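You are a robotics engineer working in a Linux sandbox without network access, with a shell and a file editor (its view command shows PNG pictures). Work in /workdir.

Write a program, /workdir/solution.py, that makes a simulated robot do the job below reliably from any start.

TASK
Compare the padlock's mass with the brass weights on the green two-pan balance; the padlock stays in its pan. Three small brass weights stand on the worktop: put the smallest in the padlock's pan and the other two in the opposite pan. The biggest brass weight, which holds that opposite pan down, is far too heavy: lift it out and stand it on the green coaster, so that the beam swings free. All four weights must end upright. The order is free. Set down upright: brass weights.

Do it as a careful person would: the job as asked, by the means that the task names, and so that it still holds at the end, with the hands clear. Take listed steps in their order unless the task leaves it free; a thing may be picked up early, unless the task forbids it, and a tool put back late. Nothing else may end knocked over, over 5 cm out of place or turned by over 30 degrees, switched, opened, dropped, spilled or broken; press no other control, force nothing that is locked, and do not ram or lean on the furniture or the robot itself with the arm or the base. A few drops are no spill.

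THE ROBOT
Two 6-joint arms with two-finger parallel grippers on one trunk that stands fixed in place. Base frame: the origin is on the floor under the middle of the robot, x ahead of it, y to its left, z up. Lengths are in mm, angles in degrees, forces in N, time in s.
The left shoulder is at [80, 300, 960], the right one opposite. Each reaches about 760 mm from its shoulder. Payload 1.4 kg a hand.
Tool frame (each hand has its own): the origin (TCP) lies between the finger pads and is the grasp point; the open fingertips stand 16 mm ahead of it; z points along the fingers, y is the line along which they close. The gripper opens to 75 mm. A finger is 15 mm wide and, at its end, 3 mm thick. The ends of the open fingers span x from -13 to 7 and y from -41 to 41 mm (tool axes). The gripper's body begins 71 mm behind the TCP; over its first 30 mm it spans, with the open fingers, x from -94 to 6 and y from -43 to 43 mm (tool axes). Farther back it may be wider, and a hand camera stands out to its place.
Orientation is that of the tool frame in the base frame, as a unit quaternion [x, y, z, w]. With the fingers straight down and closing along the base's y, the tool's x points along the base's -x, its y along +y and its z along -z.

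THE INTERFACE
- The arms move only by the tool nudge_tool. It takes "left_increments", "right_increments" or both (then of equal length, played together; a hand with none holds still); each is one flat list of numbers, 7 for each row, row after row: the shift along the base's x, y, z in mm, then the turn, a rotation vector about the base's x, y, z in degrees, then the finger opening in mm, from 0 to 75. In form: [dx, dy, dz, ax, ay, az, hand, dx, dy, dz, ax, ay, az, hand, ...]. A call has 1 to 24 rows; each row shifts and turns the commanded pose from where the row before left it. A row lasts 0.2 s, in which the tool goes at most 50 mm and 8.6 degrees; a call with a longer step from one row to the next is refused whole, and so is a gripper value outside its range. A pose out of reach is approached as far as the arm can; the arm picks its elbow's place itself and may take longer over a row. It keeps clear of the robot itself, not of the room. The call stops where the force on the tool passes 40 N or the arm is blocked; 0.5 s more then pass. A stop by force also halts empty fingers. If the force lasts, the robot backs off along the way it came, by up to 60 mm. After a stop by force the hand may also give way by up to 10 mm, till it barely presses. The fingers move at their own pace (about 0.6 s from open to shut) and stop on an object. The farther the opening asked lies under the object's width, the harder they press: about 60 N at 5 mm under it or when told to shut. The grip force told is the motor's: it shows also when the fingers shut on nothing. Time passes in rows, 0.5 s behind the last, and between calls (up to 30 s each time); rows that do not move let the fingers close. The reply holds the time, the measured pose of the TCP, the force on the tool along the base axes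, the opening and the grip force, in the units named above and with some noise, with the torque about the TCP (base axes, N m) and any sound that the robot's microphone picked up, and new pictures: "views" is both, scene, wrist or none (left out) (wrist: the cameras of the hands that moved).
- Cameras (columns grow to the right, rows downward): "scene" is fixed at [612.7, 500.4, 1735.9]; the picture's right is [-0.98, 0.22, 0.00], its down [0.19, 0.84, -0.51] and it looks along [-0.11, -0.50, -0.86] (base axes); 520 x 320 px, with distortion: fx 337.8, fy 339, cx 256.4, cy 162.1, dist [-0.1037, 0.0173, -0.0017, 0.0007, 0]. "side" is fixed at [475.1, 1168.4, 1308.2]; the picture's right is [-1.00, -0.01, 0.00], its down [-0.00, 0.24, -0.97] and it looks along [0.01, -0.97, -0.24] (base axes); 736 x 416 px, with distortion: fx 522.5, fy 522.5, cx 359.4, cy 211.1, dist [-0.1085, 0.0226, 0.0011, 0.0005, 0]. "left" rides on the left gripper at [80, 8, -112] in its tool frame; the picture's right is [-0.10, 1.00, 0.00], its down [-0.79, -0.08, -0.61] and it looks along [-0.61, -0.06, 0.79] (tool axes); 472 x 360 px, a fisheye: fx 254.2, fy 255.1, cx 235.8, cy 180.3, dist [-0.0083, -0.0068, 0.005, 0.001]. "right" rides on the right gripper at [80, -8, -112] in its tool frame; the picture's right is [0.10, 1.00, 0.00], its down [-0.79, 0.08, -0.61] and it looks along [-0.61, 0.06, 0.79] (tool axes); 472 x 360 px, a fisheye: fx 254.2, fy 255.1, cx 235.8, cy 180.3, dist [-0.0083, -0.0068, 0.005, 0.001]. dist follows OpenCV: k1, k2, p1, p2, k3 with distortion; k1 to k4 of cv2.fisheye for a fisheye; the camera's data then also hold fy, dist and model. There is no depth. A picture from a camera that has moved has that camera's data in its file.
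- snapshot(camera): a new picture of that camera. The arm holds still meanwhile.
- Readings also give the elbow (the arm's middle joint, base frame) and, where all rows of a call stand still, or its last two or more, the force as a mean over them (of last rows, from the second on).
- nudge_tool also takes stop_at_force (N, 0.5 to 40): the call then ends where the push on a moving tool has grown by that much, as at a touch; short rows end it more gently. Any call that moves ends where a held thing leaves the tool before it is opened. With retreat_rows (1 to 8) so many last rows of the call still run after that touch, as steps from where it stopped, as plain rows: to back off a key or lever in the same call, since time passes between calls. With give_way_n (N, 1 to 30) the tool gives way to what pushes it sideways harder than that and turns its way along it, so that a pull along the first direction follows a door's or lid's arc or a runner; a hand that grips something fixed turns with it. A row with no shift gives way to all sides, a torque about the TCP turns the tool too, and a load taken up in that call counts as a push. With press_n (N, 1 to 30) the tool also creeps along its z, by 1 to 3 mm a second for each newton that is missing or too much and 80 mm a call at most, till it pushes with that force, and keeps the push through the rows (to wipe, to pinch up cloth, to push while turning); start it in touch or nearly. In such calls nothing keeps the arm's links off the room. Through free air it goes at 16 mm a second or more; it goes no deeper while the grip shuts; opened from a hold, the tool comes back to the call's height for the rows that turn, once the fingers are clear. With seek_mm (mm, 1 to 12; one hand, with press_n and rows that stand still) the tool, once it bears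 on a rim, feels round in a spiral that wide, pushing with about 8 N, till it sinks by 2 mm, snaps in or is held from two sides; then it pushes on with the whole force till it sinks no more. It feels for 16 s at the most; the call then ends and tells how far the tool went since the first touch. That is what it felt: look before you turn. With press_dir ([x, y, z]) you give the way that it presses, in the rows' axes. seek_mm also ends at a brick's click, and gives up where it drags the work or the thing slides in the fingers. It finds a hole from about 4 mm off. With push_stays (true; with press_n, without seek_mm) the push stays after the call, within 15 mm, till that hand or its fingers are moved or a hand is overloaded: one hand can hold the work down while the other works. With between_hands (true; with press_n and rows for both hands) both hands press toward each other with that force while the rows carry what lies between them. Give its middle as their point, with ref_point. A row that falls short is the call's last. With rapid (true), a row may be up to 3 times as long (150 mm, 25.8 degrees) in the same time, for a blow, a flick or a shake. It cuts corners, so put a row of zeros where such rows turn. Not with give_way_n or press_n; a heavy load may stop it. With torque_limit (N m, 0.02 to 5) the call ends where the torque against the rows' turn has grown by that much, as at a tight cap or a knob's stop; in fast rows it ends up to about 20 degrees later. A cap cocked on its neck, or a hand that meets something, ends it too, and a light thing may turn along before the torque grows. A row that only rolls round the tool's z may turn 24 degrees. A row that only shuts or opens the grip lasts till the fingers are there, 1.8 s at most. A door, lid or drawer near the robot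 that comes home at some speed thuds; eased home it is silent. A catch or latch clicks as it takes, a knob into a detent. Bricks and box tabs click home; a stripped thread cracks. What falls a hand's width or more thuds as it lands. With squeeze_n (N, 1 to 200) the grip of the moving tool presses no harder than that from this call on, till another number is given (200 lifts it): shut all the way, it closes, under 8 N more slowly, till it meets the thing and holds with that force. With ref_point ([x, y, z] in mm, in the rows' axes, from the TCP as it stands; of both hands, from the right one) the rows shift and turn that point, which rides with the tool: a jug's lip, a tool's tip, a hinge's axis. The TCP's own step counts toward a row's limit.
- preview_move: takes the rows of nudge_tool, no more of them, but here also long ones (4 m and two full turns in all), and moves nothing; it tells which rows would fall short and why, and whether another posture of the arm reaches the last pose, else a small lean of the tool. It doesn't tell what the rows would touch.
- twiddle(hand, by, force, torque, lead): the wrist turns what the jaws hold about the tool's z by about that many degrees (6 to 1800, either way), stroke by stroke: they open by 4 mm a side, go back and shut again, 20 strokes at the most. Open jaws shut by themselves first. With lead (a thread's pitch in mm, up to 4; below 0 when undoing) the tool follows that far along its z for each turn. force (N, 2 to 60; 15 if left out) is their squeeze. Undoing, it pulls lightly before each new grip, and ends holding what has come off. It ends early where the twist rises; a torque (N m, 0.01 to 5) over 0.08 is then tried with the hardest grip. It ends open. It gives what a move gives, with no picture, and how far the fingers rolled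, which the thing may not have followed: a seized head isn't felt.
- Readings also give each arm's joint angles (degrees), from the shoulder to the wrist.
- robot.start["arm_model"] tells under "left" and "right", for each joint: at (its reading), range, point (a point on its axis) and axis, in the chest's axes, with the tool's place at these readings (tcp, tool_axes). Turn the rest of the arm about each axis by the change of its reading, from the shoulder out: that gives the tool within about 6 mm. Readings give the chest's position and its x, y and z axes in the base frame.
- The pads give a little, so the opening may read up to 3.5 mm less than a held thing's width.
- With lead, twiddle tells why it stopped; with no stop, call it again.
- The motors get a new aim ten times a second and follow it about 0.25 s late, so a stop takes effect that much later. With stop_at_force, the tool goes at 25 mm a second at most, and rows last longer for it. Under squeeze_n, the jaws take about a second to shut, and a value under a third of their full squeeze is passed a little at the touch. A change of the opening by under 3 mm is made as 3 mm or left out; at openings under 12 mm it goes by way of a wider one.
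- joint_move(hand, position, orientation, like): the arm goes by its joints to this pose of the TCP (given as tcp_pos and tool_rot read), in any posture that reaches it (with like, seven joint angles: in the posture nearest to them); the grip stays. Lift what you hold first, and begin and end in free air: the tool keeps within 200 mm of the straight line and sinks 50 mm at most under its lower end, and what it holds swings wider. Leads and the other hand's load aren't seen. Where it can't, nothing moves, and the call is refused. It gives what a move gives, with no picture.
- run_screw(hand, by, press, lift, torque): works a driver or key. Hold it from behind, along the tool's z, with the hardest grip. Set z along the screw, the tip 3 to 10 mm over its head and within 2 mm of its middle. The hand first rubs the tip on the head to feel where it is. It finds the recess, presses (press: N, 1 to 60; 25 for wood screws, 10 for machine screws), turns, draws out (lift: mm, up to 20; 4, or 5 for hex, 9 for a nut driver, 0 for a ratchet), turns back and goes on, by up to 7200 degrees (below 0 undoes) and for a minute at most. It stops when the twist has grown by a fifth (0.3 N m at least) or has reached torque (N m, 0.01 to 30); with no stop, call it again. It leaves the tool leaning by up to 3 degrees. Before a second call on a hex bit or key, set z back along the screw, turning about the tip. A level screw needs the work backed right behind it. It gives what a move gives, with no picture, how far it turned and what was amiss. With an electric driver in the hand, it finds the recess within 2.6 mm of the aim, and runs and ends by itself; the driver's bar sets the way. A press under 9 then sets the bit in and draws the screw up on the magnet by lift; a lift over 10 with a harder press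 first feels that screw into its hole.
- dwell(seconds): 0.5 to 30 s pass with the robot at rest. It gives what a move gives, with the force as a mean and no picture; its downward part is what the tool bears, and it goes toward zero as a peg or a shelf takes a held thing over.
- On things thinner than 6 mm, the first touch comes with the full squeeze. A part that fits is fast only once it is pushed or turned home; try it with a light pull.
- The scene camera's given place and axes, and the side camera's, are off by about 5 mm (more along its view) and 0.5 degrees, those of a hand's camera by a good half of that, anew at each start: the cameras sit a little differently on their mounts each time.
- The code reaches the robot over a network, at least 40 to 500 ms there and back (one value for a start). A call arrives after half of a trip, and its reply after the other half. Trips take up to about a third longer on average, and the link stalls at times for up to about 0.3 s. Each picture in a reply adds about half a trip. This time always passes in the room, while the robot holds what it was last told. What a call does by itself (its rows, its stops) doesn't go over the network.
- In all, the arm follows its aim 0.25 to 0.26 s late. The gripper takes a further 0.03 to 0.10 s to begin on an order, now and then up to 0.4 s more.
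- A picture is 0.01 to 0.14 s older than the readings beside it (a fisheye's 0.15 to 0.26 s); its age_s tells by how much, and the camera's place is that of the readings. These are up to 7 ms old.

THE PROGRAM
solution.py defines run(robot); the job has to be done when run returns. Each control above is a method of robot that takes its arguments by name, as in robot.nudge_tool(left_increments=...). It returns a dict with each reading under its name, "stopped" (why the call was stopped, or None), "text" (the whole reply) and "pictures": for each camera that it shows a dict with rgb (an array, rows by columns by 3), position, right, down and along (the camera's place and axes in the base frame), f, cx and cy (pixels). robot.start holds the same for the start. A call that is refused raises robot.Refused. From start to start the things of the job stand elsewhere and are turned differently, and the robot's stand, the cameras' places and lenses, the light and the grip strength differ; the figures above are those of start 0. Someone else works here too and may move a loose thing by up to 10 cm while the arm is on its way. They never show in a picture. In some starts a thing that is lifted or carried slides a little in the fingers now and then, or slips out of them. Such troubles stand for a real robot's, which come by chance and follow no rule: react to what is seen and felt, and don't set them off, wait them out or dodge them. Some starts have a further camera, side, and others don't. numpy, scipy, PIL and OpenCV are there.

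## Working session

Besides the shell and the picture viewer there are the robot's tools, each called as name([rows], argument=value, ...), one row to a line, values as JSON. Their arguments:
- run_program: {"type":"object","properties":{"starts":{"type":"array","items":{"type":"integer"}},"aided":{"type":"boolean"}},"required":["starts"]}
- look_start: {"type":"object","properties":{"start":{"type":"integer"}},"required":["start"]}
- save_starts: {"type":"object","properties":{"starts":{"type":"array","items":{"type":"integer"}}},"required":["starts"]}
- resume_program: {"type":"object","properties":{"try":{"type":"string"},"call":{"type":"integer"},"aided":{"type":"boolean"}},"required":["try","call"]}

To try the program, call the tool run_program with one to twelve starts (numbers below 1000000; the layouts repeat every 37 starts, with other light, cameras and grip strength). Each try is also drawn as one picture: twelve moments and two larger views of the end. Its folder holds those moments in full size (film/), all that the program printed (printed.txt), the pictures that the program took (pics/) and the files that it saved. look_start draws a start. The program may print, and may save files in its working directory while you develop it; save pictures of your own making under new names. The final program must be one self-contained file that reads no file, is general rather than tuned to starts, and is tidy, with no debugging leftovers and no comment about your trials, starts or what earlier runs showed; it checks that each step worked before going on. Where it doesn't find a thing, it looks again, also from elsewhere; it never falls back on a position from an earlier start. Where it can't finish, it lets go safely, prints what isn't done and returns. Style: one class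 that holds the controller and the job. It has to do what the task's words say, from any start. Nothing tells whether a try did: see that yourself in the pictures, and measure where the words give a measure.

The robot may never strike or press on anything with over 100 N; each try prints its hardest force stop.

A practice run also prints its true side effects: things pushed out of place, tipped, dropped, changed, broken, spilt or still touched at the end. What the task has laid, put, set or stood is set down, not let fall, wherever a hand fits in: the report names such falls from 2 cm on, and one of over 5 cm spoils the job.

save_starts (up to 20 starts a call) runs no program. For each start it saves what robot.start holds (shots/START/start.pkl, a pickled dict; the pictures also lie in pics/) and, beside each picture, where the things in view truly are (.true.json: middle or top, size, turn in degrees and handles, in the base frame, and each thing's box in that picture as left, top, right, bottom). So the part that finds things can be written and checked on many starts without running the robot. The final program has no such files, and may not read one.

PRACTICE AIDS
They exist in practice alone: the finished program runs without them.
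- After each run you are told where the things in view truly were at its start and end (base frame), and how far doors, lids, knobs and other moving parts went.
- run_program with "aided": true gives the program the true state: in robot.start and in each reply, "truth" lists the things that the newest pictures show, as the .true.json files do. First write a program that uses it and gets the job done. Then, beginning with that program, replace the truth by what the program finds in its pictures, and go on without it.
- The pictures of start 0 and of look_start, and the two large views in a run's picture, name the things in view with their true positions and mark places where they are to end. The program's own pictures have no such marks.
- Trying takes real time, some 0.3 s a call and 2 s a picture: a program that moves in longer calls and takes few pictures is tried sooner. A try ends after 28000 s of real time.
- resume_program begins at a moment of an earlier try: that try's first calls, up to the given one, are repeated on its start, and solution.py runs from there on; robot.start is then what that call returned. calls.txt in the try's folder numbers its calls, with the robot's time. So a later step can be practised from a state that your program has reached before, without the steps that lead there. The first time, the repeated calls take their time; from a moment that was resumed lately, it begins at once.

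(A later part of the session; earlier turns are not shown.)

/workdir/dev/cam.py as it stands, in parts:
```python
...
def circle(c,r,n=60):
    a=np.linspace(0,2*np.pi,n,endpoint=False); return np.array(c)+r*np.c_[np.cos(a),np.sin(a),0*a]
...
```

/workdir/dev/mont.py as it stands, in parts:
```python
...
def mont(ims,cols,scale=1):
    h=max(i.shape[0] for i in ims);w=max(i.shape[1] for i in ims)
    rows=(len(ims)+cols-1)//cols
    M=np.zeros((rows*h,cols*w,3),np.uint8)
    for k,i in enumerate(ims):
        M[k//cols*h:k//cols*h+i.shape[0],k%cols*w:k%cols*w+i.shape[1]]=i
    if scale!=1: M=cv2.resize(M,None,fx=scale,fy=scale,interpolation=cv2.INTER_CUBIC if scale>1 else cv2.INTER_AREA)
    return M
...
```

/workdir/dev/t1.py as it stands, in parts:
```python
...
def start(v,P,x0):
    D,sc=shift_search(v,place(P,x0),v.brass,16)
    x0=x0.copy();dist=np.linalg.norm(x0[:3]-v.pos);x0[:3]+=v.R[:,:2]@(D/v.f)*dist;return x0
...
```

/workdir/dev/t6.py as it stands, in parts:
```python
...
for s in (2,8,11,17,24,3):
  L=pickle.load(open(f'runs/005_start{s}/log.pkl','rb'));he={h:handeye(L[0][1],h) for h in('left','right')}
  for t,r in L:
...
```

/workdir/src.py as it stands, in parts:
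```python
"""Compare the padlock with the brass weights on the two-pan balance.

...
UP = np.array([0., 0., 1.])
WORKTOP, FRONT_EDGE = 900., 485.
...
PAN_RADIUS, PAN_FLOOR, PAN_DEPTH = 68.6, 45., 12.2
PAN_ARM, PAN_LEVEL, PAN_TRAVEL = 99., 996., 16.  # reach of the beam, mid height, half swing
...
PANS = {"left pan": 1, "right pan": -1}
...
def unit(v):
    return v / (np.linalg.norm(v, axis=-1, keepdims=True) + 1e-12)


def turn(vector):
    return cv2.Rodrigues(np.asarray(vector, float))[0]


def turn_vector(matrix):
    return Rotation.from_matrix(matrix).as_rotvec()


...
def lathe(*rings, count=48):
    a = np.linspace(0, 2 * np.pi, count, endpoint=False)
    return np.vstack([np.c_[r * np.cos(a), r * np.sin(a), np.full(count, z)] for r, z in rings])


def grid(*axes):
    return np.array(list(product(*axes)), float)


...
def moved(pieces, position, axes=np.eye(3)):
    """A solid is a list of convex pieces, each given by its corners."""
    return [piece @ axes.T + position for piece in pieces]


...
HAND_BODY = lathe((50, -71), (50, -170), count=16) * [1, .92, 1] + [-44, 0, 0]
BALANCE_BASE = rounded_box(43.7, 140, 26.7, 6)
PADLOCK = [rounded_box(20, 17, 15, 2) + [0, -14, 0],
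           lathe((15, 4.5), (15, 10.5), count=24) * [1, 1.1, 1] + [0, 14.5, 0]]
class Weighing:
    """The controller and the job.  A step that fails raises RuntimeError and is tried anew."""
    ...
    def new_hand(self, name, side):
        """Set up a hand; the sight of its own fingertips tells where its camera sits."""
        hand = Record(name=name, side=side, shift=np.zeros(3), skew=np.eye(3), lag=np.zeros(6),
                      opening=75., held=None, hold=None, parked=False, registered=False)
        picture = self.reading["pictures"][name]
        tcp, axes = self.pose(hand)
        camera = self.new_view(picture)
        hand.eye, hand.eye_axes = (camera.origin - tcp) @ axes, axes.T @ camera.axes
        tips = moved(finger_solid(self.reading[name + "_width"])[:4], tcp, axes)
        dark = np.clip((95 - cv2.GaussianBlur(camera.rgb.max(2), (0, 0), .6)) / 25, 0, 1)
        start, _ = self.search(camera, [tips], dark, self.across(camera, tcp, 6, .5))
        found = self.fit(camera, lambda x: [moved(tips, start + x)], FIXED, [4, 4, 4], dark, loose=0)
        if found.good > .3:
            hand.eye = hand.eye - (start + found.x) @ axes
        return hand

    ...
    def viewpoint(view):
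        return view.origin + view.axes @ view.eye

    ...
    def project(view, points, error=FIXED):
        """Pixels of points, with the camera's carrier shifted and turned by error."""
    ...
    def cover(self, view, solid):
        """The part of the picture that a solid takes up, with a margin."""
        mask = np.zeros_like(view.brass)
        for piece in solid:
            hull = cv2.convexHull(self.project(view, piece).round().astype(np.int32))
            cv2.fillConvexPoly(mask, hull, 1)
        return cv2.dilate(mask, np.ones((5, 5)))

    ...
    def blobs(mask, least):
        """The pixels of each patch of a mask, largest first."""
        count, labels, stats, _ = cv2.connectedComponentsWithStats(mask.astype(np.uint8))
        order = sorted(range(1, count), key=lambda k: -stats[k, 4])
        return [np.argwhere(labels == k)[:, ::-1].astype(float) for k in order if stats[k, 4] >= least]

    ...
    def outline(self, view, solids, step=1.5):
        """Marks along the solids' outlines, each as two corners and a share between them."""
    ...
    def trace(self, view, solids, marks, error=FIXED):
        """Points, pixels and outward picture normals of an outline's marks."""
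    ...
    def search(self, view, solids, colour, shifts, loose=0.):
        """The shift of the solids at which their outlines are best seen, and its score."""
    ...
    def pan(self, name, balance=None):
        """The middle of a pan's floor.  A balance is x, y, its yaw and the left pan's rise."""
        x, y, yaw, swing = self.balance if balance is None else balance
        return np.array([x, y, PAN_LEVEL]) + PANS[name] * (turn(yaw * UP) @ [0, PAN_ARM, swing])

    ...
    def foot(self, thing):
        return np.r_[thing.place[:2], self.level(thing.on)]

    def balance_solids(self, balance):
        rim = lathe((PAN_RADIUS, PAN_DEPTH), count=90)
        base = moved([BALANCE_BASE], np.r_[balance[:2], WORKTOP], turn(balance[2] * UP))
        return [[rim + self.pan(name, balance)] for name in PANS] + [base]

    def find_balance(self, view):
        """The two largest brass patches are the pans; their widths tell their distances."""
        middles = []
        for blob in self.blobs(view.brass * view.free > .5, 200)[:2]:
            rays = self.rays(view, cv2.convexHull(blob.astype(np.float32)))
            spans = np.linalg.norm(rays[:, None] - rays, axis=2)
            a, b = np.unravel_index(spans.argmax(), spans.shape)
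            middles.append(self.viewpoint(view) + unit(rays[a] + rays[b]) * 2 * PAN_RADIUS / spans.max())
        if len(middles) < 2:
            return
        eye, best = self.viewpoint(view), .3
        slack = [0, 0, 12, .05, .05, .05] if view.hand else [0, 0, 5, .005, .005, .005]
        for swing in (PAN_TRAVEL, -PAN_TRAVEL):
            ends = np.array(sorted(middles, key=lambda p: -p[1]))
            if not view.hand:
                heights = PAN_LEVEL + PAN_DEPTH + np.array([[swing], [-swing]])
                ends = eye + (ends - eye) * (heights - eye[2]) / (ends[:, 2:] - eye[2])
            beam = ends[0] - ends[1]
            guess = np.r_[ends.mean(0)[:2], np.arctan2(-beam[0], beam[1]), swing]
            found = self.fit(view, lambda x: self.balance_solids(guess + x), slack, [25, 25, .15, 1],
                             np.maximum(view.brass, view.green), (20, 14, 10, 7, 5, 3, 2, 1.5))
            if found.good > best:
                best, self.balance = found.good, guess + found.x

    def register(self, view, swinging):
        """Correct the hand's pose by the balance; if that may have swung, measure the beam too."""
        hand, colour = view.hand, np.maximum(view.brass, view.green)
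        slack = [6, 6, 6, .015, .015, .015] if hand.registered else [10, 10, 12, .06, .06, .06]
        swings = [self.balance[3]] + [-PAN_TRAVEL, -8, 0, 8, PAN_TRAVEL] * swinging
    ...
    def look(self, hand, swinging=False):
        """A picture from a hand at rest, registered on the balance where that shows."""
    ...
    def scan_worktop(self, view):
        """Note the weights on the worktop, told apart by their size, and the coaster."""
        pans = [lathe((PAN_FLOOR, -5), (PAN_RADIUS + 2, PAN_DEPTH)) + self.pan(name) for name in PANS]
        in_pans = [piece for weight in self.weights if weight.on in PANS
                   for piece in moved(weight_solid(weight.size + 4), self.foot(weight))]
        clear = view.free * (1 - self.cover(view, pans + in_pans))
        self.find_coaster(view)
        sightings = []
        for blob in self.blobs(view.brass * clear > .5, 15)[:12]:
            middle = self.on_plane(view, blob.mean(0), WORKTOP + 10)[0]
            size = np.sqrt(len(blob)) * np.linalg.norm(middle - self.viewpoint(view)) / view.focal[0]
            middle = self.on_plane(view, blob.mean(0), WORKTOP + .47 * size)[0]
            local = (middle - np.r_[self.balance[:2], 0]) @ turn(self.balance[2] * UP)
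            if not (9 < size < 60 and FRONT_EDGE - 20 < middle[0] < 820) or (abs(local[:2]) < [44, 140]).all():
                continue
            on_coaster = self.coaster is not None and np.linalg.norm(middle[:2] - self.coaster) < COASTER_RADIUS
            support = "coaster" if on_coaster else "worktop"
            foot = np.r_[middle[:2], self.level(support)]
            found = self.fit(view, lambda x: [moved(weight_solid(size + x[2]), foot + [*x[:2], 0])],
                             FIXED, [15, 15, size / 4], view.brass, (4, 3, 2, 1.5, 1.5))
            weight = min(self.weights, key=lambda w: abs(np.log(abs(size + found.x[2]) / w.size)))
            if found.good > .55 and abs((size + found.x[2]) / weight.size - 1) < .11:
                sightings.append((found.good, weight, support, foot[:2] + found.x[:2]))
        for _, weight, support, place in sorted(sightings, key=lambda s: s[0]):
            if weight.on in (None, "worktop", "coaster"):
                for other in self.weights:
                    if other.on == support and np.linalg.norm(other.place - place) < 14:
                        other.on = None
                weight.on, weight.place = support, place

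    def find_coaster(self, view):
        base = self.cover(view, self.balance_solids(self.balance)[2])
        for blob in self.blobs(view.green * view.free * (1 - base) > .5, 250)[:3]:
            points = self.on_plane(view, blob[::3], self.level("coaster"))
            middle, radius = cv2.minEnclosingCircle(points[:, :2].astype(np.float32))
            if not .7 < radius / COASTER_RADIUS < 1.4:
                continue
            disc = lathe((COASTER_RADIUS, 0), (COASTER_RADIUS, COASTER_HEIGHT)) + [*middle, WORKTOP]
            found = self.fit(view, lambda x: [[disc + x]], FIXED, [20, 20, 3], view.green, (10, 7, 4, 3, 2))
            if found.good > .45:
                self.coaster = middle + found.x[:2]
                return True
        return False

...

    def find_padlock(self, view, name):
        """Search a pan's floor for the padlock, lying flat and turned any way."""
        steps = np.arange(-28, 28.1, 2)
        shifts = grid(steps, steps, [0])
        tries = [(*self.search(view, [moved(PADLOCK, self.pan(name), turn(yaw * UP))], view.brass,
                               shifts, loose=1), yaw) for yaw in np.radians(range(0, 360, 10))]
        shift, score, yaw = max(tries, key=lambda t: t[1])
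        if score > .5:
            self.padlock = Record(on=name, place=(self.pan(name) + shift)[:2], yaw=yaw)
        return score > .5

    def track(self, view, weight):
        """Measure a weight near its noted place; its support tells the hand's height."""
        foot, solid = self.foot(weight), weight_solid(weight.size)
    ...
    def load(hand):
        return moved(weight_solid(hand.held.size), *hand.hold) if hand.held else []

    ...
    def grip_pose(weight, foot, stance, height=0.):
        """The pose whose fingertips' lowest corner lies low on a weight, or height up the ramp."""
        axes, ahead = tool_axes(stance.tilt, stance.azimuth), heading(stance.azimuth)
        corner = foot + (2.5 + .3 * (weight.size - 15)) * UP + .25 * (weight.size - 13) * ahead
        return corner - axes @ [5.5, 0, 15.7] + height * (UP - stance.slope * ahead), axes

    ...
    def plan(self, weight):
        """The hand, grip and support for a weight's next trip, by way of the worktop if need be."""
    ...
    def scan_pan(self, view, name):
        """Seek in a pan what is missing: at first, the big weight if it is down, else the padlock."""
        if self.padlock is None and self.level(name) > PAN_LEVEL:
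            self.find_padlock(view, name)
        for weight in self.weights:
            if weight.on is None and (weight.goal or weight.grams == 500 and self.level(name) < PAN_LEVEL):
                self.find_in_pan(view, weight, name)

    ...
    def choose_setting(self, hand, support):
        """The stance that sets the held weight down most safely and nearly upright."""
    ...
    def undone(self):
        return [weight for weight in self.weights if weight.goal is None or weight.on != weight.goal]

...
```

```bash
        settings = self.plan_setting(hand, hand.held, support, upright + np.array([0, 4, -4, 8, -8, 12, 16, 20]))
        if not settings:
            raise RuntimeError(f"the {hand.name} hand can't set the weight on the {support}")
        return max(settings.values(), key=lambda s: s.merit - abs(s.tilt - upright) / 6)

    def put(self, hand, support):
        weight = hand.held
        self.measure_hold(self.look(hand, swinging=weight.grams == 500))
        stance = self.choose_setting(hand, support)
        for _ in range(4):
            self.travel(hand, *self.setting_pose(hand, stance, RAMP[0]))
            view, noted = self.look(hand, swinging=support in PANS), stance.place
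            self.measure_hold(view)
            if view.registered:
                self.scan_worktop(view)
            stance = self.choose_setting(hand, support)
            if np.linalg.norm(stance.place - noted) < 20 and (view.registered or support not in PANS):
                break
        else:
            raise RuntimeError(f"no clear sight of the {support}")
        hand.way_out = stance
        self.move(hand, *self.setting_pose(hand, stance, RAMP[1]), speed=15)
        self.measure_hold(self.look(hand))
        target, axes = self.setting_pose(hand, stance, 0)
        self.move(hand, target + 11 * UP, axes, speed=10)
        self.trim(hand, target + 10 * UP, 2.5)
        self.lower(hand, target, axes, support)
        tcp, axes = self.pose(hand)
        hand.held, weight.on, weight.place = None, support, (tcp + axes @ hand.hold[0])[:2]
        self.set_fingers(hand, weight.size + GAP)
        self.move(hand, self.pose(hand)[0] + 10 * UP, axes, speed=6)
        self.withdraw(hand, 50)
        view = self.look(hand, swinging=support in PANS)
        if not self.track(view, weight):
            weight.on = None
            raise RuntimeError(f"the {weight.grams} g weight doesn't stand where it was put")

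    def lower(self, hand, target, axes, support):
        """Ease the held weight down until a firm support stops it, or a raised pan gives a little."""
        yields = support in PANS and self.level(support) > PAN_LEVEL - PAN_TRAVEL + 5
        self.glide(hand, target + UP, axes, speed=4)
        behind = 0.
        for _ in range(10):
            height = self.pose(hand)[0][2]
            if behind > 5 or height < target[2] - (2 if yields else 12):
                return
            self.send(hand, [np.r_[-1.5 * UP, 0, 0, 0]] * 2 + [np.zeros(6)])
            behind = max(0, behind + 3 - 1.3 * (height - self.pose(hand)[0][2]))

    def recover(self):
        """Bring the hands clear after a failed step, standing a held weight on the worktop first."""
        for hand in self.hands:
            if hand.way_out:
                self.withdraw(hand, 70)
            if hand.held:
                self.put(hand, "worktop")

    def prepare(self):
        for hand in self.hands:
            hand.way_out = None
            tcp, _ = self.pose(hand)
            self.move(hand, np.r_[tcp[:2], WORKTOP + 75], tool_axes(15, 0))
        for name in ("scene", "side"):
            if self.balance is None and name in self.robot.start["pictures"]:
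                self.find_balance(self.new_view(self.robot.start["pictures"][name]))

    def undone(self):
        return [weight for weight in self.weights if weight.goal is None or weight.on != weight.goal]

    def run(self):
        self.prepare()
        failures = []
        while self.undone() and len(failures) < 10:
            try:
                self.recover()
                if self.missing():
                    self.survey()
                opposite, = set(PANS) - {self.padlock.on}
                for weight in self.weights:
                    weight.goal = {500: "coaster", 20: self.padlock.on}.get(weight.grams, opposite)
                weight = self.undone()[0]
                hand, grip, support = self.plan(weight)
                self.pick(hand, weight, grip)
                self.put(hand, support)
            except (RuntimeError, self.robot.Refused) as trouble:
                failures.append(str(trouble))
                print(trouble)
        self.recover()
        for hand in self.hands:
            self.park(hand)
        for weight in self.undone():
            print(f"Not done: the {weight.grams} g weight is not in its place ({failures[-1]}).")


def run(robot):
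    Weighing(robot).run()
E
cat > dev/off1.py <<'E'
import sys,pickle,json,time,numpy as np
sys.path.insert(0,'.');from src import *
np.set_printoptions(precision=1,suppress=True,linewidth=170)
class R: pass
for s in range(37):
    r=R();r.start=pickle.load(open(f'shots/{s}/start.pkl','rb'));t=time.time()
    j=Weighing(r);j.find_balance(j.new_view(r.start['pictures']['scene']))
    b=j.balance
    print(s,None if b is None else np.r_[b[:2],np.degrees(b[2]),b[3]],j.hands[0].eye-[80,8,-112],j.hands[1].eye-[80,-8,-112],round(time.time()-t,1))
E
python dev/off1.py
```

```text
0 [684.    2.1  -0.1  15.6] [0.9 0.3 0.8] [-1.1 -1.   0.4] 0.2
1 [677.8 -13.9  -0.9  15.9] [4.  1.4 2.1] [-0.1 -1.4  3.2] 0.2
2 [682.9  -4.6   0.2  15.5] [-1.1  1.6  1.7] [ 0.5 -0.1  3.1] 0.2
3 [689.7 -20.2  -0.1  14.9] [-0.1  0.8 -0.4] [-0.5 -0.1  3.6] 0.2
4 [685.9 -20.6  -0.5  14.9] [ 2.6 -0.4 -1.4] [-0.8 -2.5  2.5] 0.3
5 [684.  -19.8   0.   15.5] [-0.5 -3.  -2.5] [-0.4  0.6  1.8] 0.2
6 [690.  -12.2   0.3  15.4] [-1.6 -2.3  4.1] [-0.7  0.1  0.9] 0.2
7 [690.2   2.   -0.   15.5] [ 5.5  1.6 -1.4] [-2.4  1.2  0.6] 0.2
8 [692.3 -59.2  -0.1  15.9] [0.7 1.6 0.6] [ 0.2  1.8 -1.5] 0.2
9 [686.9 -10.7   0.1  15.3] [ 1.5  4.7 -4.1] [-3.3  0.2  6.4] 0.2
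10 [680.7 -55.6   0.4  15.1] [-3.5  2.   1.2] [-1.9 -1.1  6.4] 0.2
11 [680.9 -39.   -0.1  16.8] [ 2.1  4.2 -0.7] [0.1 1.9 4.5] 0.2
12 [681.2 -17.9  -0.   14.9] [-0.1 -1.3  3. ] [ 4.3  0.9 -4. ] 0.2
13 [686.8  -6.8  -0.1  15.3] [ 1.  -0.5  0.3] [-1.3  1.6  1.7] 0.2
14 [686.  -14.1  -0.3  14.8] [ 5.6  0.6 -1.9] [-1.2  0.1  2.3] 0.2
15 [680.7  -5.2   1.   15.7] [ 0.6  2.1 -0.4] [ 2.6  0.5 -2.4] 0.3
16 [678.9 -54.3  -0.2  15.6] [-0.2 -2.5 -3.9] [ 1.9  0.7 -0.6] 0.2
17 [683.4 -57.8  -0.1  16. ] [-3.5  0.8  0.8] [ 4.6  2.  -2. ] 0.2
18 [683.8  -4.3   0.5  15.8] [-0.   1.  -1.7] [-2.8  0.8  4. ] 0.2
19 None [-1.4  0.3  0. ] [-3.8  0.6  1.5] 0.2
20 [684.6 -11.8   0.   15.7] [-0.6  0.8  5.9] [-2.9  3.4  1.5] 0.2
21 [690.4 -11.3   0.5  15.2] [ 0.9 -1.7  5.1] [-4.5  1.   1.4] 0.2
22 [690.3   5.    0.8  15.5] [-1.9 -3.6 -0.1] [ 3.6 -0.3 -3.3] 0.3
23 [693.3  14.7  -0.   16.6] [ 1.6  0.3 -0.6] [1.  2.5 4.4] 0.2
24 [685.9  -9.   -0.2  15.6] [-3.5 -1.1  3.8] [ 1.5 -2.   3.3] 0.2
25 [694.5 -11.4  -0.   15.1] [-3.4  3.5  5. ] [0.8 0.6 0.7] 0.2
26 [683.7 -25.3  -0.1  14.8] [ 1.5  3.5 -3. ] [-0.9 -0.1 -0.5] 0.2
27 [691.6 -51.6   0.1  15.7] [ 0.6 -1.4  1.8] [-2.6  0.3 -0.6] 0.2
28 [683.8 -62.5  -0.2  15.2] [-2.3 -2.   0.9] [-0.8  2.3 -0.2] 0.2
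29 [685.7 -55.7  -0.2  15.4] [ 2.1 -2.2  1. ] [-2.8 -0.9  1.7] 0.2
30 [685.3 -15.3  -0.4  15.5] [-1.3  2.3  3.2] [-1.6  4.7  3.6] 0.2
31 None [-2.7 -2.4  0.6] [-4.6  4.   5. ] 0.1
32 [682.2 -58.   -0.4  15.5] [-3.6 -1.3  5.6] [ 3.6 -2.1  0.5] 0.2
33 None [-4.8 -2.4  2.5] [ 1.3  5.1 -4.5] 0.2
34 None [ 6.5  0.4 -2. ] [4.9 2.3 2. ] 0.1
35 [683.9 -12.1   0.1  15.3] [-0.5 -3.4  2.5] [2.  2.8 3.8] 0.2
36 [682.3 -58.9  -0.1  14.9] [ 0.  -4.7  4.8] [ 1.9 -1.1 -3.4] 0.2
```

```bash
cd /workdir; cat > dev/off2.py <<'E'
import sys,pickle,json,time,numpy as np
sys.path.insert(0,'.');from src import *
np.set_printoptions(precision=1,suppress=True,linewidth=170)
class R: pass
of=Weighing.fit;G=[]
def fit(s,*a,**k):
    r=of(s,*a,**k);G.append(round(float(r.good),2));return r
Weighing.fit=fit
for s in map(int,sys.argv[1:]):
    L=pickle.load(open(f'runs/005_start{s}/log.pkl','rb'))
    r=R();r.start=L[0][1];j=Weighing(r);j.send=lambda *a,**k:None;T={}
    for t,rep in L:
        if t in('start','step','scene'):continue
        for q in rep['truth']:
            if 'size' in q:T[q['name']]=np.array(q.get('centre',q.get('top')))[:2]
        h=[x for x in j.hands if x.name in rep['pictures']][0];j.reading=rep
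        if t=='top' and h.name=='left' and j.balance is None: first=rep;continue
        G.clear();t0=time.time()
        v=j.look(h,swinging=t in('bal','pan1'));g=G[:];G.clear()
        o=f'{s} {h.name[0]} {t} {v.registered} {max(g)}/{len(g)} sh{h.shift} sk{np.degrees(turn_vector(h.skew))} sw{j.balance[3]:.1f}'
        off=j.balance[:2]-T['two-pan balance']
        if t in('bal','top','w1'):
            j.scan_worktop(v)
            if t=='bal': j.scan_pan(v,h.name+' pan')
            o+=' '+' '.join(f'{w.grams}:{w.place-off-T.get(f"{w.grams} g brass weight",0)}' for w in j.weights if w.on)
            if j.coaster is not None:o+=f' c{j.coaster-off-T["green coaster"]}'
            if j.padlock and t=='bal':o+=f' p{j.padlock.place-j.pan("left pan")[:2]}{np.degrees(j.padlock.yaw):.0f}'
        if t[0]=='w' or t[:3]=='pan' and h.name=='right':
            w=j.weights[0 if t[0]=='p' else 1 if h.name=='left' else 3]
            if w.on:
                z=h.shift[2];G.clear();ok=j.track(v,w);o+=f' T{ok}{G} dz{h.shift[2]-z:.1f} {w.place-off-T.get(f"{w.grams} g brass weight",0)}'
        print(o.replace('  ',' ').replace('[ ','['),f'{time.time()-t0:.1f}s')
E
python dev/off2.py 3 17
```

```text
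3 l bal True 0.59/8 sh[0.  0.1 -9.4] sk[-0.6 4.9 0. ] sw16.0 20:[-2.3 -4.3] 100:[-1.5 -3.4] 50:[-2.4 -2.8] c[-7.7 0.2] p[28. -20.]70 1.0s
3 r top True 0.61/1 sh[3.2 -7.7 7.5] sk[-0.5 -1.  0.9] sw16.0 20:[-2.2 -1.8] 100:[-1. -2.2] 50:[-2.1 -1.6] c[-4.3 1.8] 0.2s
3 r bal True 0.63/6 sh[-0.1 -7.2 8.8] sk[-0.2 -0.9 0.8] sw15.8 500:[0.9 0.2] 20:[-2.2 -1.8] 100:[-1. -2.2] 50:[-2.7 -0.9] c[-5.  1.9] p[28. -20.]70 0.3s
3 l pan1 True 0.56/6 sh[2.1 -0.7 -11.7] sk[-0.2 5.  0.2] sw16.0 0.2s
3 l pan2 True 0.42/1 sh[3.5  5.4 -15.5] sk[0.4 4.6 0.3] sw16.0 0.1s
3 l pan3 True 0.4/1 sh[5.8  4.2 -17.6] sk[0.1 4.4 0.4] sw16.0 0.1s
3 l w1 True 0.55/1 sh[9.2  7.5 -13.2] sk[0.5 5.4 -0.3] sw16.0 500:[0.9 0.2] 20:[-0.3 -3.1] 100:[0.3 -3.3] 50:[-0.7 -1.9] c[-5.  1.9] TTrue[0.93] dz1.5 [1.4 -4.7] 0.1s
3 l w2 True 0.51/1 sh[9.6  3.6 -13.8] sk[-0.1 5.7 -0.7] sw16.0 TFalse[0.03] dz0.0 [7.4 -87.7] 0.1s
3 l w3 True 0.51/1 sh[9.9  4. -14.5] sk[-0.1 5.7 -0.8] sw16.0 TFalse[0.07] dz0.0 [7.4 -87.7] 0.1s
3 r pan1 True 0.53/6 sh[0.2 -5.5 7.5] sk[-0.6 -0.8 0.6] sw15.6 TTrue[0.82] dz0.7 [2.2 0.7] 0.2s
3 r pan2 True 0.48/1 sh[0.8 -7.1 5.6] sk[-0.2 -0.7 0.7] sw15.6 TTrue[0.82] dz0.5 [0.9 0.7] 0.1s
3 r pan3 True 0.4/1 sh[0.7 -10.9  4.9] sk[-0.7 -0.4 0.8] sw15.6 TTrue[0.61] dz1.8 [-0.4 -4.2] 0.1s
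3 r w1 True 0.49/1 sh[-0.1 -6.3 4.7] sk[-0.3 -0.8 0.7] sw15.6 500:[-0.4 -4.2] 20:[-3.1 -1.1] 100:[-1.5 -2.1] 50:[-2.5 -1.6] c[-3.6 2.4] TTrue[0.97] dz1.1 [-1. -0.7] 0.1s
3 r w2 True 0.49/1 sh[1.2 -6.  5.2] sk[-0.6 -0.2 1. ] sw15.6 TTrue[0.92] dz0.8 [0.4 -0.2] 0.1s
3 r w3 True 0.5/1 sh[0.8 -7.3 4.5] sk[-0.9 0.  0.9] sw15.6 TTrue[0.83] dz0.5 [0.2 -1. ] 0.1sTraceback (most recent call last):
  File "/workdir/dev/off2.py", line 21, in <module>
    off=j.balance[:2]-T['two-pan balance']
                      ~^^^^^^^^^^^^^^^^^^^
KeyError: 'two-pan balance'
```

```bash
cd /workdir; sed -i "s/off=j.balance\[:2\]-T\['two-pan balance'\]/off=j.balance[:2]-[680,-50 if s in(8,11,17) else 0]/" dev/off2.py; python dev/off2.py 17 8 11 24 2 | grep -v 'pan[23].*sw[0-9.]* [0-9.]*s' | cut -c1-200 | awk '{$5="";print}' | sed 's/sh\[[^]]*\] //' | grep -v ' w[23] .*TTrue' | head -60
python - <<'E'
import sys,pickle,numpy as np,cv2
sys.path.insert(0,'.');sys.path.insert(0,'dev');from src import *;from mont import mont
class R: pass
ims=[]
for s in (3,17,8,11):
    L=pickle.load(open(f'runs/005_start{s}/log.pkl','rb'))
    r=R();r.start=L[0][1];j=Weighing(r);j.send=lambda *a,**k:None
    for t,rep in L:
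        if t in('bal','pan1') and 'left' in rep['pictures']:
            j.reading=rep;v=j.look(j.hands[0],True);c=j.pan('left pan')
            S=6 if t=='bal' else 4
            im=cv2.resize(np.clip(v.rgb[:,:,::-1],0,255).astype(np.uint8),None,fx=S,fy=S,interpolation=cv2.INTER_CUBIC)
            sol=[moved(PADLOCK,c+[15,-3,0])]
            for p in j.trace(v,sol,j.outline(v,sol))[1]: cv2.circle(im,tuple(((p+.5)*S).astype(int)),1,(0,255,0),-1)
            x,y=(j.project(v,c[None]+[0,0,8])[0]*S).astype(int);ims.append(im[y-100:y+100,x-200:x+200][::-1,::-1])
cv2.imwrite('dev/m.png',mont(ims,4))
E
```

```text
17 l bal True  sk[-2.2 2.6 2.6] sw15.7 20:[-1.9 -11.6] 100:[11. -8.1] 50:[0.2 -5.9] c[-23.5 -3.4] p[28. -4.]40 1.0s
17 r top True  sk[0. 0.7 -3.1] sw15.7 20:[-1.8 -11.3] 100:[11.6 -8.7] 50:[0.8 -6.9] c[-21.6 -4.3] 0.2s
17 r bal True  sk[-1.1 1.1 -2.2] sw15.6 500:[7. 1.7] 20:[-1.8 -11.3] 100:[11.6 -8.7] 50:[0.6 -6.9] c[-21.6 -4.3] p[28. -4.]40 0.3s
17 l pan1 True  sk[-2.6 2.9 3. ] sw16.0 0.2s
17 l w1 True  sk[-1.4 2.9 2.2] sw16.0 500:[7. 1.7] 20:[0.7 -13.8] 100:[12.8 -11. ] 50:[2.2 -7.9] c[-21.6 -4.3] TTrue[1.0] dz0.5 [1.2 -14.3] 0.1s
17 r pan1 True  sk[-1.8 1.2 -1.9] sw15.7 TTrue[0.82] dz-0.1 [6.3 0.6] 0.2s
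17 r pan2 True  sk[-2. 1.2 -1.7] sw15.7 TTrue[0.67] dz0.4 [5. -0.2] 0.1s
17 r pan3 True  sk[-3.2 1.8 -1.2] sw15.7 TTrue[0.55] dz1.7 [7.5 -0.3] 0.1s
17 r w1 True  sk[-1.9 1.8 -2.3] sw15.7 500:[7.5 -0.3] 20:[-0.1 -12.3] 100:[13.1 -9.6] 50:[1.7 -8.1] c[-22.9 -5.6] TTrue[0.99] dz0.9 [2.9 -7.4] 0.1s
8 l bal True  sk[-3. -1.1 4.2] sw16.0 20:[-6.8 -3.7] 100:[0.8 -7.8] 50:[-0.4 -3.7] p[28. -12.]30 1.0s
8 r top True  sk[1.6 -2. -2.4] sw16.0 20:[-6. -2.7] 100:[0.8 -5.9] 50:[0.1 -3.8] c[-9.9 -0.4] 0.2s
8 r bal True  sk[1.3 -1.6 -1.8] sw15.8 500:[2.6 0.4] 20:[-6.1 -2. ] 100:[0.8 -5.9] c[-9.5 0.2] p[28. -12.]30 0.3s
8 l pan1 True  sk[-3.2 -1. 4.7] sw16.0 0.2s
8 l w1 True  sk[-2. -0.9 4.2] sw16.0 500:[2.6 0.4] 20:[-5.2 -1.2] 100:[1.9 -7.6] 50:[0.4 -2.6] c[-11.8 -0.1] TTrue[1.0] dz2.1 [-2.4 -2.7] 0.1s
8 r pan1 True  sk[0.9 -1.4 -1.8] sw15.7 TTrue[0.78] dz0.1 [2.2 0.2] 0.3s
8 r pan2 True  sk[0.4 -1.4 -1.8] sw15.7 TTrue[0.82] dz-0.0 [2.2 -0.4] 0.1s
8 r pan3 True  sk[0.3 -1.4 -1.5] sw15.7 TTrue[0.65] dz0.8 [1.5 -3.2] 0.1s
8 r w1 True  sk[1.1 -1.3 -1.9] sw15.7 500:[1.5 -3.2] 20:[-6.1 -3.6] 100:[1.9 -7.6] 50:[-0. -3.7] c[-8.4 2.2] TTrue[1.0] dz1.3 [1.8 -3.1] 0.1s
11 l bal True  sk[-1.1 -0.4 1.5] sw16.0 20:[-2.8 0.1] 100:[-1.3 0.9] 50:[-1.8 -2.2] c[-5.2 3.5] p[28. -6.]30 0.9s
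11 r top True  sk[0.8 0.1 1.9] sw16.0 20:[-2.5 -1.6] 100:[0.6 -2.7] 50:[-2. -2.9] c[-3.4 4.2] 0.2s
11 r bal True  sk[0.3 0.4 1.9] sw16.0 500:[-0.1 -1.2] 20:[-2.2 -2.3] 100:[0.5 -2.8] 50:[-2. -2.9] c[-4.6 4. ] p[28. -6.]30 0.3s
11 l pan1 True  sk[-1.3 -0.3 1.8] sw16.0 0.2s
11 l w1 True  sk[-0.7 -0.1 1.6] sw16.0 500:[-0.1 -1.2] 20:[-2.1 -1.2] 100:[-1.1 0.5] 50:[-0.6 -4.1] c[-4.6 4. ] TTrue[1.0] dz2.2 [0.4 -3.2] 0.2s
11 l w2 True  sk[-1. 0.5 1.1] sw16.0 TFalse[0.06] dz0.0 [14.4 -70.2] 0.1s
11 l w3 True  sk[-1.1 0.6 1. ] sw16.0 TFalse[0.07] dz0.0 [14.4 -70.2] 0.1s
11 r pan1 True  sk[0.2 0.8 1.9] sw16.0 TTrue[0.65] dz0.0 [1.1 0.3] 0.3s
11 r pan2 True  sk[0. 0.9 1.8] sw16.0 TTrue[0.67] dz-0.1 [1.4 -0.8] 0.1s
11 r pan3 True  sk[-0.7 1. 2.1] sw16.0 TTrue[0.6] dz0.9 [2.7 -0.9] 0.1s
11 r w1 True  sk[0.4 0.8 2. ] sw16.0 500:[2.7 -0.9] 20:[14.4 -70.2] 100:[-1.2 -3.9] 50:[-1.3 -4.9] c[-4.2 4.4] TTrue[0.94] dz1.9 [1.6 -4.2] 0.1s
24 l bal True  sk[0.8 2.5 -1.9] sw16.0 20:[116.3 -291.8] 100:[-6.7 3.2] p[16. -4.]350 1.0s
24 r top True  sk[2.5 0.8 1.3] sw16.0 20:[1. 6.3] 100:[-6.7 4.3] 50:[-7.6 -1.5] c[7.2 10. ] 0.2s
24 r bal True  sk[2.8 1.3 1. ] sw16.0 500:[-3.6 -0.8] 20:[1. 7.7] 100:[-6.7 4.3] 50:[-8.2 -1.2] c[7.1 11. ] p[16. -4.]350 0.3s
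24 l pan1 True  sk[1.3 2.6 -1.8] sw16.0 0.2s
24 l w1 True  sk[2.1 2.8 -1.7] sw16.0 500:[-3.6 -0.8] 20:[2.5 6.5] 100:[-5.6 1.8] 50:[-8.2 -1.2] c[6.3 7.5] TTrue[0.95] dz2.1 [5.4 5.1] 0.1s
24 r pan1 True  sk[2.9 1.4 0.8] sw15.9 TTrue[0.68] dz0.1 [-3.7 -0.9] 0.2s
24 r pan2 True  sk[2.8 1.5 0.6] sw15.9 TTrue[0.61] dz0.2 [-4.7 -2.8] 0.1s
24 r pan3 True  sk[2.4 1.4 0.5] sw15.9 TTrue[0.56] dz1.4 [-3.3 -6.9] 0.1s
24 r w1 True  sk[2.5 1.4 0.8] sw15.9 500:[-3.3 -6.9] 20:[2.6 7.5] 100:[-5.6 1.8] 50:[-9.1 -3.1] c[6.3 7.5] TTrue[0.82] dz1.7 [-6.6 -2.5] 0.1s
2 l bal True  sk[-1.7 0.6 2. ] sw16.0 20:[-4.7 -2.2] 100:[-0.6 -4.1] 50:[-0.3 -2.3] p[28. -18.]70 1.0s
2 r top True  sk[-0.5 -2. 0.2] sw16.0 20:[-4.4 -1.6] 100:[-0.7 -3. ] 50:[0.1 -2.7] c[-7. 1.2] 0.2s
2 r bal True  sk[-0.4 -1.8 0.3] sw15.8 500:[1.3 0.4] 20:[-4.9 -1.2] 100:[-0.7 -3. ] 50:[0.3 -2.2] c[-7.2 1.4] p[28. -18.]70 0.3s
2 l pan1 True  sk[-1.6 0.7 2.3] sw16.0 0.2s
2 l w1 True  sk[-0.7 1.1 2. ] sw16.0 500:[1.3 0.4] 20:[-3.2 0. ] 100:[0.4 -3.6] 50:[0.4 -1.8] c[-5.8 2. ] TTrue[0.93] dz1.5 [-1.2 -1. ] 0.1s
2 r pan1 True  sk[-0.8 -1.5 0. ] sw15.7 TTrue[0.72] dz0.0 [0.9 -0. ] 0.2s
2 r pan2 True  sk[-0.9 -1.6 0. ] sw15.7 TTrue[0.76] dz1.0 [0.2 0.3] 0.1s
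2 r pan3 True  sk[-1.1 -1.5 0.4] sw15.7 TTrue[0.59] dz1.3 [0.4 -4.5] 0.1s
2 r w1 True  sk[-0.8 -1.4 0.2] sw15.7 500:[0.4 -4.5] 20:[-4.6 -4.2] 100:[0.1 -5.1] 50:[0.3 -4.7] c[-10.3 -5.6] TTrue[0.88] dz1.6 [2.6 -3.9] 0.1s
```

View /workdir/dev/m.png

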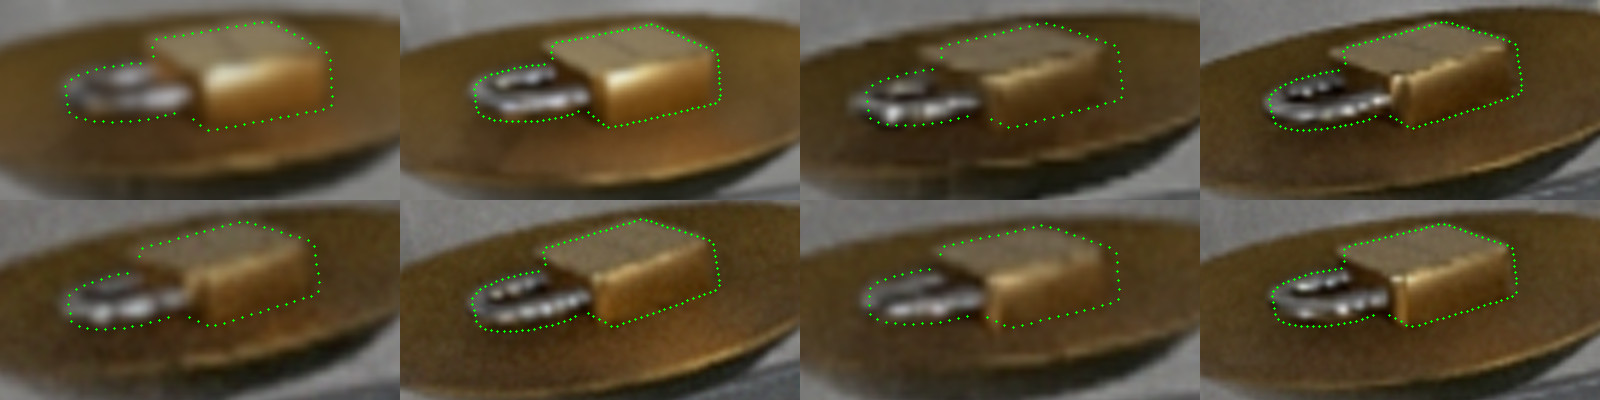

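```bash
cd /workdir; cat > dev/off3.py <<'E'
import sys,pickle,numpy as np,cv2
sys.path.insert(0,'.');sys.path.insert(0,'dev');from src import *;from mont import mont
np.set_printoptions(precision=1,suppress=True,linewidth=170)
class R: pass
X=[]
for s in (3,17,8,11,2,24):
    L=pickle.load(open(f'runs/005_start{s}/log.pkl','rb'))
    r=R();r.start=L[0][1];j=Weighing(r);j.send=lambda *a,**k:None
    for t,rep in L:
        if t in('bal','pan1'):
            h=[x for x in j.hands if x.name in rep['pictures']][0]
            j.reading=rep;v=j.look(h,True)
            f=j.fit(v,lambda x:[[lathe((PAN_RADIUS,PAN_DEPTH),(45+x[0],-2+x[1]),count=90)+j.pan(n)] for n in PANS],FIXED,[5,3],v.brass,(3,3,2,1.5),.5)
            X.append(np.r_[f.x,f.good])
            if h.name=='left':
                c=j.pan('left pan');o=[]
                for er in (5,):
                  inside=cv2.erode(j.cover(v,[lathe((PAN_RADIUS,PAN_DEPTH))+c]),np.ones((4+er,4+er)))
                  own=Record(**{**vars(v),'free':v.free*inside})
                  r_,g_,b_=cv2.GaussianBlur(v.rgb,(0,0),.6).transpose(2,0,1);sat=(r_-b_)/(r_+b_+25)
                  pale=np.clip((np.median(sat[inside>0])-sat)/.15,0,1)
                  for col,lo in((v.brass,1),(pale,.5),(pale,.3)):
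                    steps=np.arange(-28,28.1,2);sh=grid(steps,steps,[0])
                    T=[(*j.search(own,[moved(PADLOCK,c,turn(y*UP))],col,sh,lo),y) for y in np.radians(range(0,360,10))]
                    a,b,y=max(T,key=lambda t:t[1]);o.append(f'{a[:2]}{np.degrees(y):.0f} {b:.2f}')
                print(s,t,o)
print(np.array(X).T)
E
python dev/off3.py; python - <<'E'
import sys,pickle,numpy as np,cv2
sys.path.insert(0,'/workdir');sys.path.insert(0,'/workdir/dev');from mont import mont
cv2.imwrite('/workdir/dev/m.png',mont([pickle.load(open(f'/workdir/shots/{s}/start.pkl','rb'))['pictures']['scene']['rgb'][:,:,::-1] for s in(19,31,33,34)],4,.7))
E
```

```text
3 bal ['[16. -2.]350 0.80', '[16. -2.]350 0.54', '[16. -2.]350 0.47']
3 pan1 ['[18. -4.]350 0.82', '[20. -4.]0 0.60', '[20. -4.]0 0.56']
17 bal ['[14.  0.]340 0.71', '[14.  2.]350 0.51', '[14.  2.]350 0.46']
17 pan1 ['[16. -2.]350 0.77', '[18. -2.]0 0.55', '[18. -2.]0 0.52']
8 bal ['[14. -4.]340 0.73', '[14.  0.]340 0.50', '[14.  0.]340 0.44']
8 pan1 ['[18. -4.]350 0.80', '[20. -4.]0 0.60', '[20. -4.]0 0.55']
11 bal ['[14.  0.]340 0.80', '[14.  0.]340 0.55', '[14.  0.]340 0.48']
11 pan1 ['[16. -4.]350 0.82', '[18. -4.]0 0.60', '[18. -4.]0 0.57']
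2 bal ['[14. -2.]350 0.83', '[16. -2.]350 0.60', '[16. -2.]350 0.55']
2 pan1 ['[16. -2.]350 0.81', '[16. -4.]350 0.59', '[18. -4.]350 0.53']
24 bal ['[16. -4.]350 0.84', '[16. -2.]350 0.53', '[16. -2.]350 0.46']
24 pan1 ['[18. -4.]350 0.82', '[18. -4.]350 0.58', '[20. -4.]0 0.52']
[[ 2.5  4.4 -1.6  4.9  1.5 -2.1 -3.   3.8  2.4 -2.2 -3.1  3.8  2.3 -1.4 -3.1  3.1  3.3  3.5 -2.8  3.9  2.8  2.5  3.6  3.4]
 [-0.9 -0.9  0.8 -1.2 -2.4  2.   2.  -1.8 -1.1  1.1  3.3 -1.6 -1.8  1.2  3.  -1.6 -1.2 -1.5  2.7 -1.7 -0.8 -1.8 -1.  -1.6]
 [ 0.8  0.9  0.6  0.8  0.7  0.7  0.7  0.8  0.8  0.7  0.8  0.8  0.8  0.6  0.8  0.7  0.8  0.8  0.7  0.8  0.8  0.8  0.8  0.8]]
```

View /workdir/dev/m.png

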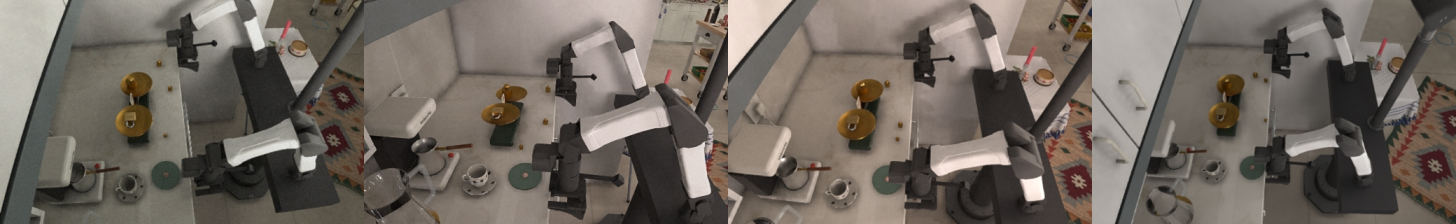

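```bash
cd /workdir; cat > dev/sub.py <<'E'
def sub(*pairs,fn='/workdir/src.py'):
    s=open(fn).read()
    for a,b in zip(pairs[::2],pairs[1::2]):
        assert s.count(a)==1,(s.count(a),a)
        s=s.replace(a,b)
    open(fn,'w').write(s)
def method(name,text,fn='/workdir/src.py'):
    import re
    s=open(fn).read()
    m=re.search(r'(    @staticmethod\n)?    def '+name+r'\(.*?\n(?=\n    (def|@static|# ---)|\n\ndef )',s,re.S)
    open(fn,'w').write(s[:m.start()]+text.strip('\n')+'\n'+s[m.end():])
E
python - <<'E'
import sys;sys.path.insert(0,'dev');from sub import *
method('balance_solids','''
    def balance_solids(self, balance):
        """The base, the pans and, as outlines of their own, the pans' rims."""
        base = moved([BALANCE_BASE], np.r_[balance[:2], WORKTOP], turn(balance[2] * UP))
        return [base] + [[piece + self.pan(name, balance)] for name in PANS for piece in (PAN, PAN_RIM)]
''')
method('find_balance','''
    def find_balance(self, view):
        """The pans are two large brass patches above the worktop; their widths tell their distances."""
        eye, middles = self.viewpoint(view), []
        for blob in self.blobs(view.brass * view.free > .5, 200):
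            rays = self.rays(view, cv2.convexHull(blob.astype(np.float32)))
            spans = np.linalg.norm(rays[:, None] - rays, axis=2)
            a, b = np.unravel_index(spans.argmax(), spans.shape)
            middle = eye + unit(rays[a] + rays[b]) * 2 * PAN_RADIUS / spans.max()
            if abs(middle[2] - PAN_LEVEL) < 130 and middle[0] > FRONT_EDGE:
                middles.append(middle)
        if len(middles) < 2:
            return
        slack, best = [0, 0, 12, .05, .05, .05] if view.hand else [0, 0, 5, .005, .005, .005], .3
        for swing in (PAN_TRAVEL, -PAN_TRAVEL):
            ends = np.array(sorted(middles[:2], key=lambda p: -p[1]))
            if not view.hand:
                heights = PAN_LEVEL + PAN_DEPTH + np.array([[swing], [-swing]])
                ends = eye + (ends - eye) * (heights - eye[2]) / (ends[:, 2:] - eye[2])
            beam = ends[0] - ends[1]
            guess = np.r_[ends.mean(0)[:2], np.arctan2(-beam[0], beam[1]), swing]
            found = self.fit(view, lambda x: self.balance_solids(guess + x), slack, [25, 25, .15, 1],
                             np.maximum(view.brass, view.green), (20, 14, 10, 7, 5, 3, 2, 1.5))
            if found.good > best:
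                best, self.balance = found.good, guess + found.x
                if not view.hand:
                    self.balance[:2] = guess[:2]
''')
method('find_padlock','''
    def find_padlock(self, view, name):
        """Search inside a pan's rim for the padlock, lying flat and turned any way."""
        inside = cv2.erode(self.cover(view, [PAN_RIM + self.pan(name)]), np.ones((9, 9)))
        view = Record(**{**vars(view), "free": view.free * inside})
        steps = np.arange(-28, 28.1, 2)
        tries = [(*self.search(view, [moved(PADLOCK, self.pan(name), turn(yaw * UP))], view.brass,
                               grid(steps, steps, [0]), loose=1), yaw)
                 for yaw in np.radians(range(0, 360, 10))]
        shift, score, yaw = max(tries, key=lambda t: t[1])
        if score > .55:
            self.padlock = Record(on=name, place=(self.pan(name) + shift)[:2], yaw=yaw)
''')
sub('BALANCE_BASE = ','PAN_RIM = lathe((PAN_RADIUS, PAN_DEPTH), count=90)\nPAN = np.vstack([PAN_RIM, lathe((48.5, -3.6), count=90)])\nBALANCE_BASE = ',
'self.balance_solids(self.balance)[2]','self.balance_solids(self.balance)[0]',
'pans = [lathe((PAN_FLOOR, -5), (PAN_RADIUS + 2, PAN_DEPTH)) + self.pan(name) for name in PANS]','pans = [PAN + self.pan(name) for name in PANS]',
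'''        sightings = []
''','''        sightings = {}
''',
'''            if found.good > .55 and abs((size + found.x[2]) / weight.size - 1) < .11:
                sightings.append((found.good, weight, support, foot[:2] + found.x[:2]))
        for _, weight, support, place in sorted(sightings, key=lambda s: s[0]):
            if weight.on in (None, "worktop", "coaster"):
                for other in self.weights:
                    if other.on == support and np.linalg.norm(other.place - place) < 14:
                        other.on = None
                weight.on, weight.place = support, place
''','''            good = found.good * found.shown
            if good > sightings.get(weight.grams, [.6])[0] and abs((size + found.x[2]) / weight.size - 1) < .11:
                sightings[weight.grams] = good, weight, support, foot[:2] + found.x[:2]
        for good, weight, support, place in sightings.values():
            rivals = [other for other in self.weights if other.grams not in sightings
                      and other.on == support and np.linalg.norm(other.place - place) < 14]
            if weight.on in (None, "worktop", "coaster") and (good > .8 or not rivals):
                for other in rivals:
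                    other.on = None
                weight.on, weight.place = support, place
''',
'''        scene = 0''' if False else '''        hand = Record(name=name, side=side, shift=np.zeros(3), skew=np.eye(3), lag=np.zeros(6),
                      opening=75., held=None, hold=None, parked=False, registered=False)''','''        hand = Record(name=name, side=side, shift=np.zeros(3), skew=np.eye(3), lag=np.zeros(6),
                      opening=75., held=None, hold=None, way_out=None, parked=False, registered=False)''',
'''            hand.way_out = None
            tcp, _''','''            tcp, _''',
'''        clear = view.free * (1 - self.cover(view, pans + in_pans))
        self.find_coaster(view)
''','''        view = Record(**{**vars(view), "free": view.free * (1 - self.cover(view, pans + in_pans))})
        self.find_coaster(view)
''','view.brass * clear > .5','view.brass * view.free > .5')
E
python dev/off1.py | awk '{print $1,$2,$3,$4,$5}' | tr '\n' '|'; echo;  python dev/off2.py 3 8 24| grep -v ' w[23] ' | cut -c1-210 | sed 's/True//g'
cat > dev/off4.py <<'E'
import sys,pickle,json,glob,time,numpy as np
sys.path.insert(0,'.');from src import *
np.set_printoptions(precision=0,suppress=True,linewidth=170)
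class R: pass
for s in map(int,sys.argv[1:]) if sys.argv[1:] else range(37):
    r=R();r.start=pickle.load(open(f'shots/{s}/start.pkl','rb'));j=Weighing(r);T={};t0=time.time()
    for f in glob.glob(f'shots/{s}/pics/*.true.json'):
        for t in json.load(open(f))['things']:
            if 'size' in t and 'centre' in t: T[t['name']]=np.array(t['centre'][:2])
    j.balance=np.r_[T['two-pan balance'],0,16];j.coaster=T['green coaster'];j.padlock=Record(on='left pan',place=j.pan('left pan')[:2]+[15,-3],yaw=0)
    for w in j.weights:
        w.place=T.get(f'{w.grams} g brass weight');w.on='worktop' if w.grams<500 else 'right pan';w.goal={500:'coaster',20:'left pan'}.get(w.grams,'right pan')
    o=str(s)
    for k in range(8):
        if not j.undone():break
        w=j.undone()[0]
        try:
            h,g,sup=j.plan(w)
            tcp,axes=j.grip_pose(w,j.foot(w),g);h.hold=(j.foot(w)-tcp)@axes,axes.T;h.held=w;w.on='hand';j.balance[3]=-16
            st=j.choose_setting(h,sup);h.held=None;w.on=sup;w.place=st.place
            o+=f' |{w.grams}{h.name[0]} t{g.tilt} m{g.merit:.0f}>{sup[0]} t{st.tilt:.0f} m{st.merit:.0f}'
        except RuntimeError as e: o+=str(e);break
    print(o,f'{time.time()-t0:.0f}s')
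E
python dev/off4.py
```

```text
0 [682.6 5. -0.1 15.5]|1 [675.5 -10.6 -0.9 15.6]|2 [678.1 5.5 0.1 15.2]|3 [689.8 -24.4 -0. 14.6]|4 [683.2 -11.8 -0.5 14.3]|5 [676.5 5.8 -0.2 15.3]|6 [687.7 3. 0.3 15.3]|7 [676.1 10.7 -0.1 15.3]|8 [688. -57.4 0.1 15.3]|9 [676. 11.4 0. 15.3]|10 [683.7 -61.7 0.3 14.9]|11 [675.2 -40.7 -0.2 16.8]|12 [673.8 2.5 -0.1 14.7]|13 [684.5 -3.6 -0.2 15.1]|14 [679.4 -8.3 -0.4 14.5]|15 [680.4 6.9 0.6 15.1]|16 [674.3 -42.8 -0.3 15.3]|17 [681.8 -45.9 -0.6 15.6]|18 [676.4 5.7 0.9 15.5]|19 None [-1.4 0.3 0.|20 [672.4 6.9 0. 15.4]|21 [685.7 -11.6 0.4 15.1]|22 [686.4 12.6 0.7 15.3]|23 [687.4 12.9 -0.5 16.4]|24 [683.5 2.3 -0.1 15.4]|25 [693.8 -6.9 -0. 14.9]|26 [682.5 -24.1 -0.1 14.5]|27 [680.5 -43. 0.1 15.5]|28 [679.6 -55.5 -0.2 14.9]|29 [682. -45.5 -0.3 15.3]|30 [673.6 5.6 -0.2 14.9]|31 None [-2.7 -2.4 0.6]|32 [678.4 -48. -0.4 15.3]|33 None [-4.8 -2.4 2.5]|34 None [ 6.5 0.4|35 [671.3 -3.7 -0.1 15.|36 [685.3 -73.6 -0.1 14.8]|
Still running in the background as job /tmp/bash_jobs.1000/5bd29b69cbfc (pid 2092).Traceback (most recent call last):
  File "/workdir/dev/off2.py", line 20, in <module>
    o=f'{s} {h.name[0]} {t} {v.registered} {max(g)}/{len(g)} sh{h.shift} sk{np.degrees(turn_vector(h.skew))} sw{j.balance[3]:.1f}'
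                                                                                                                ~~~~~~~~~^^^
TypeError: 'NoneType' object is not subscriptable
```

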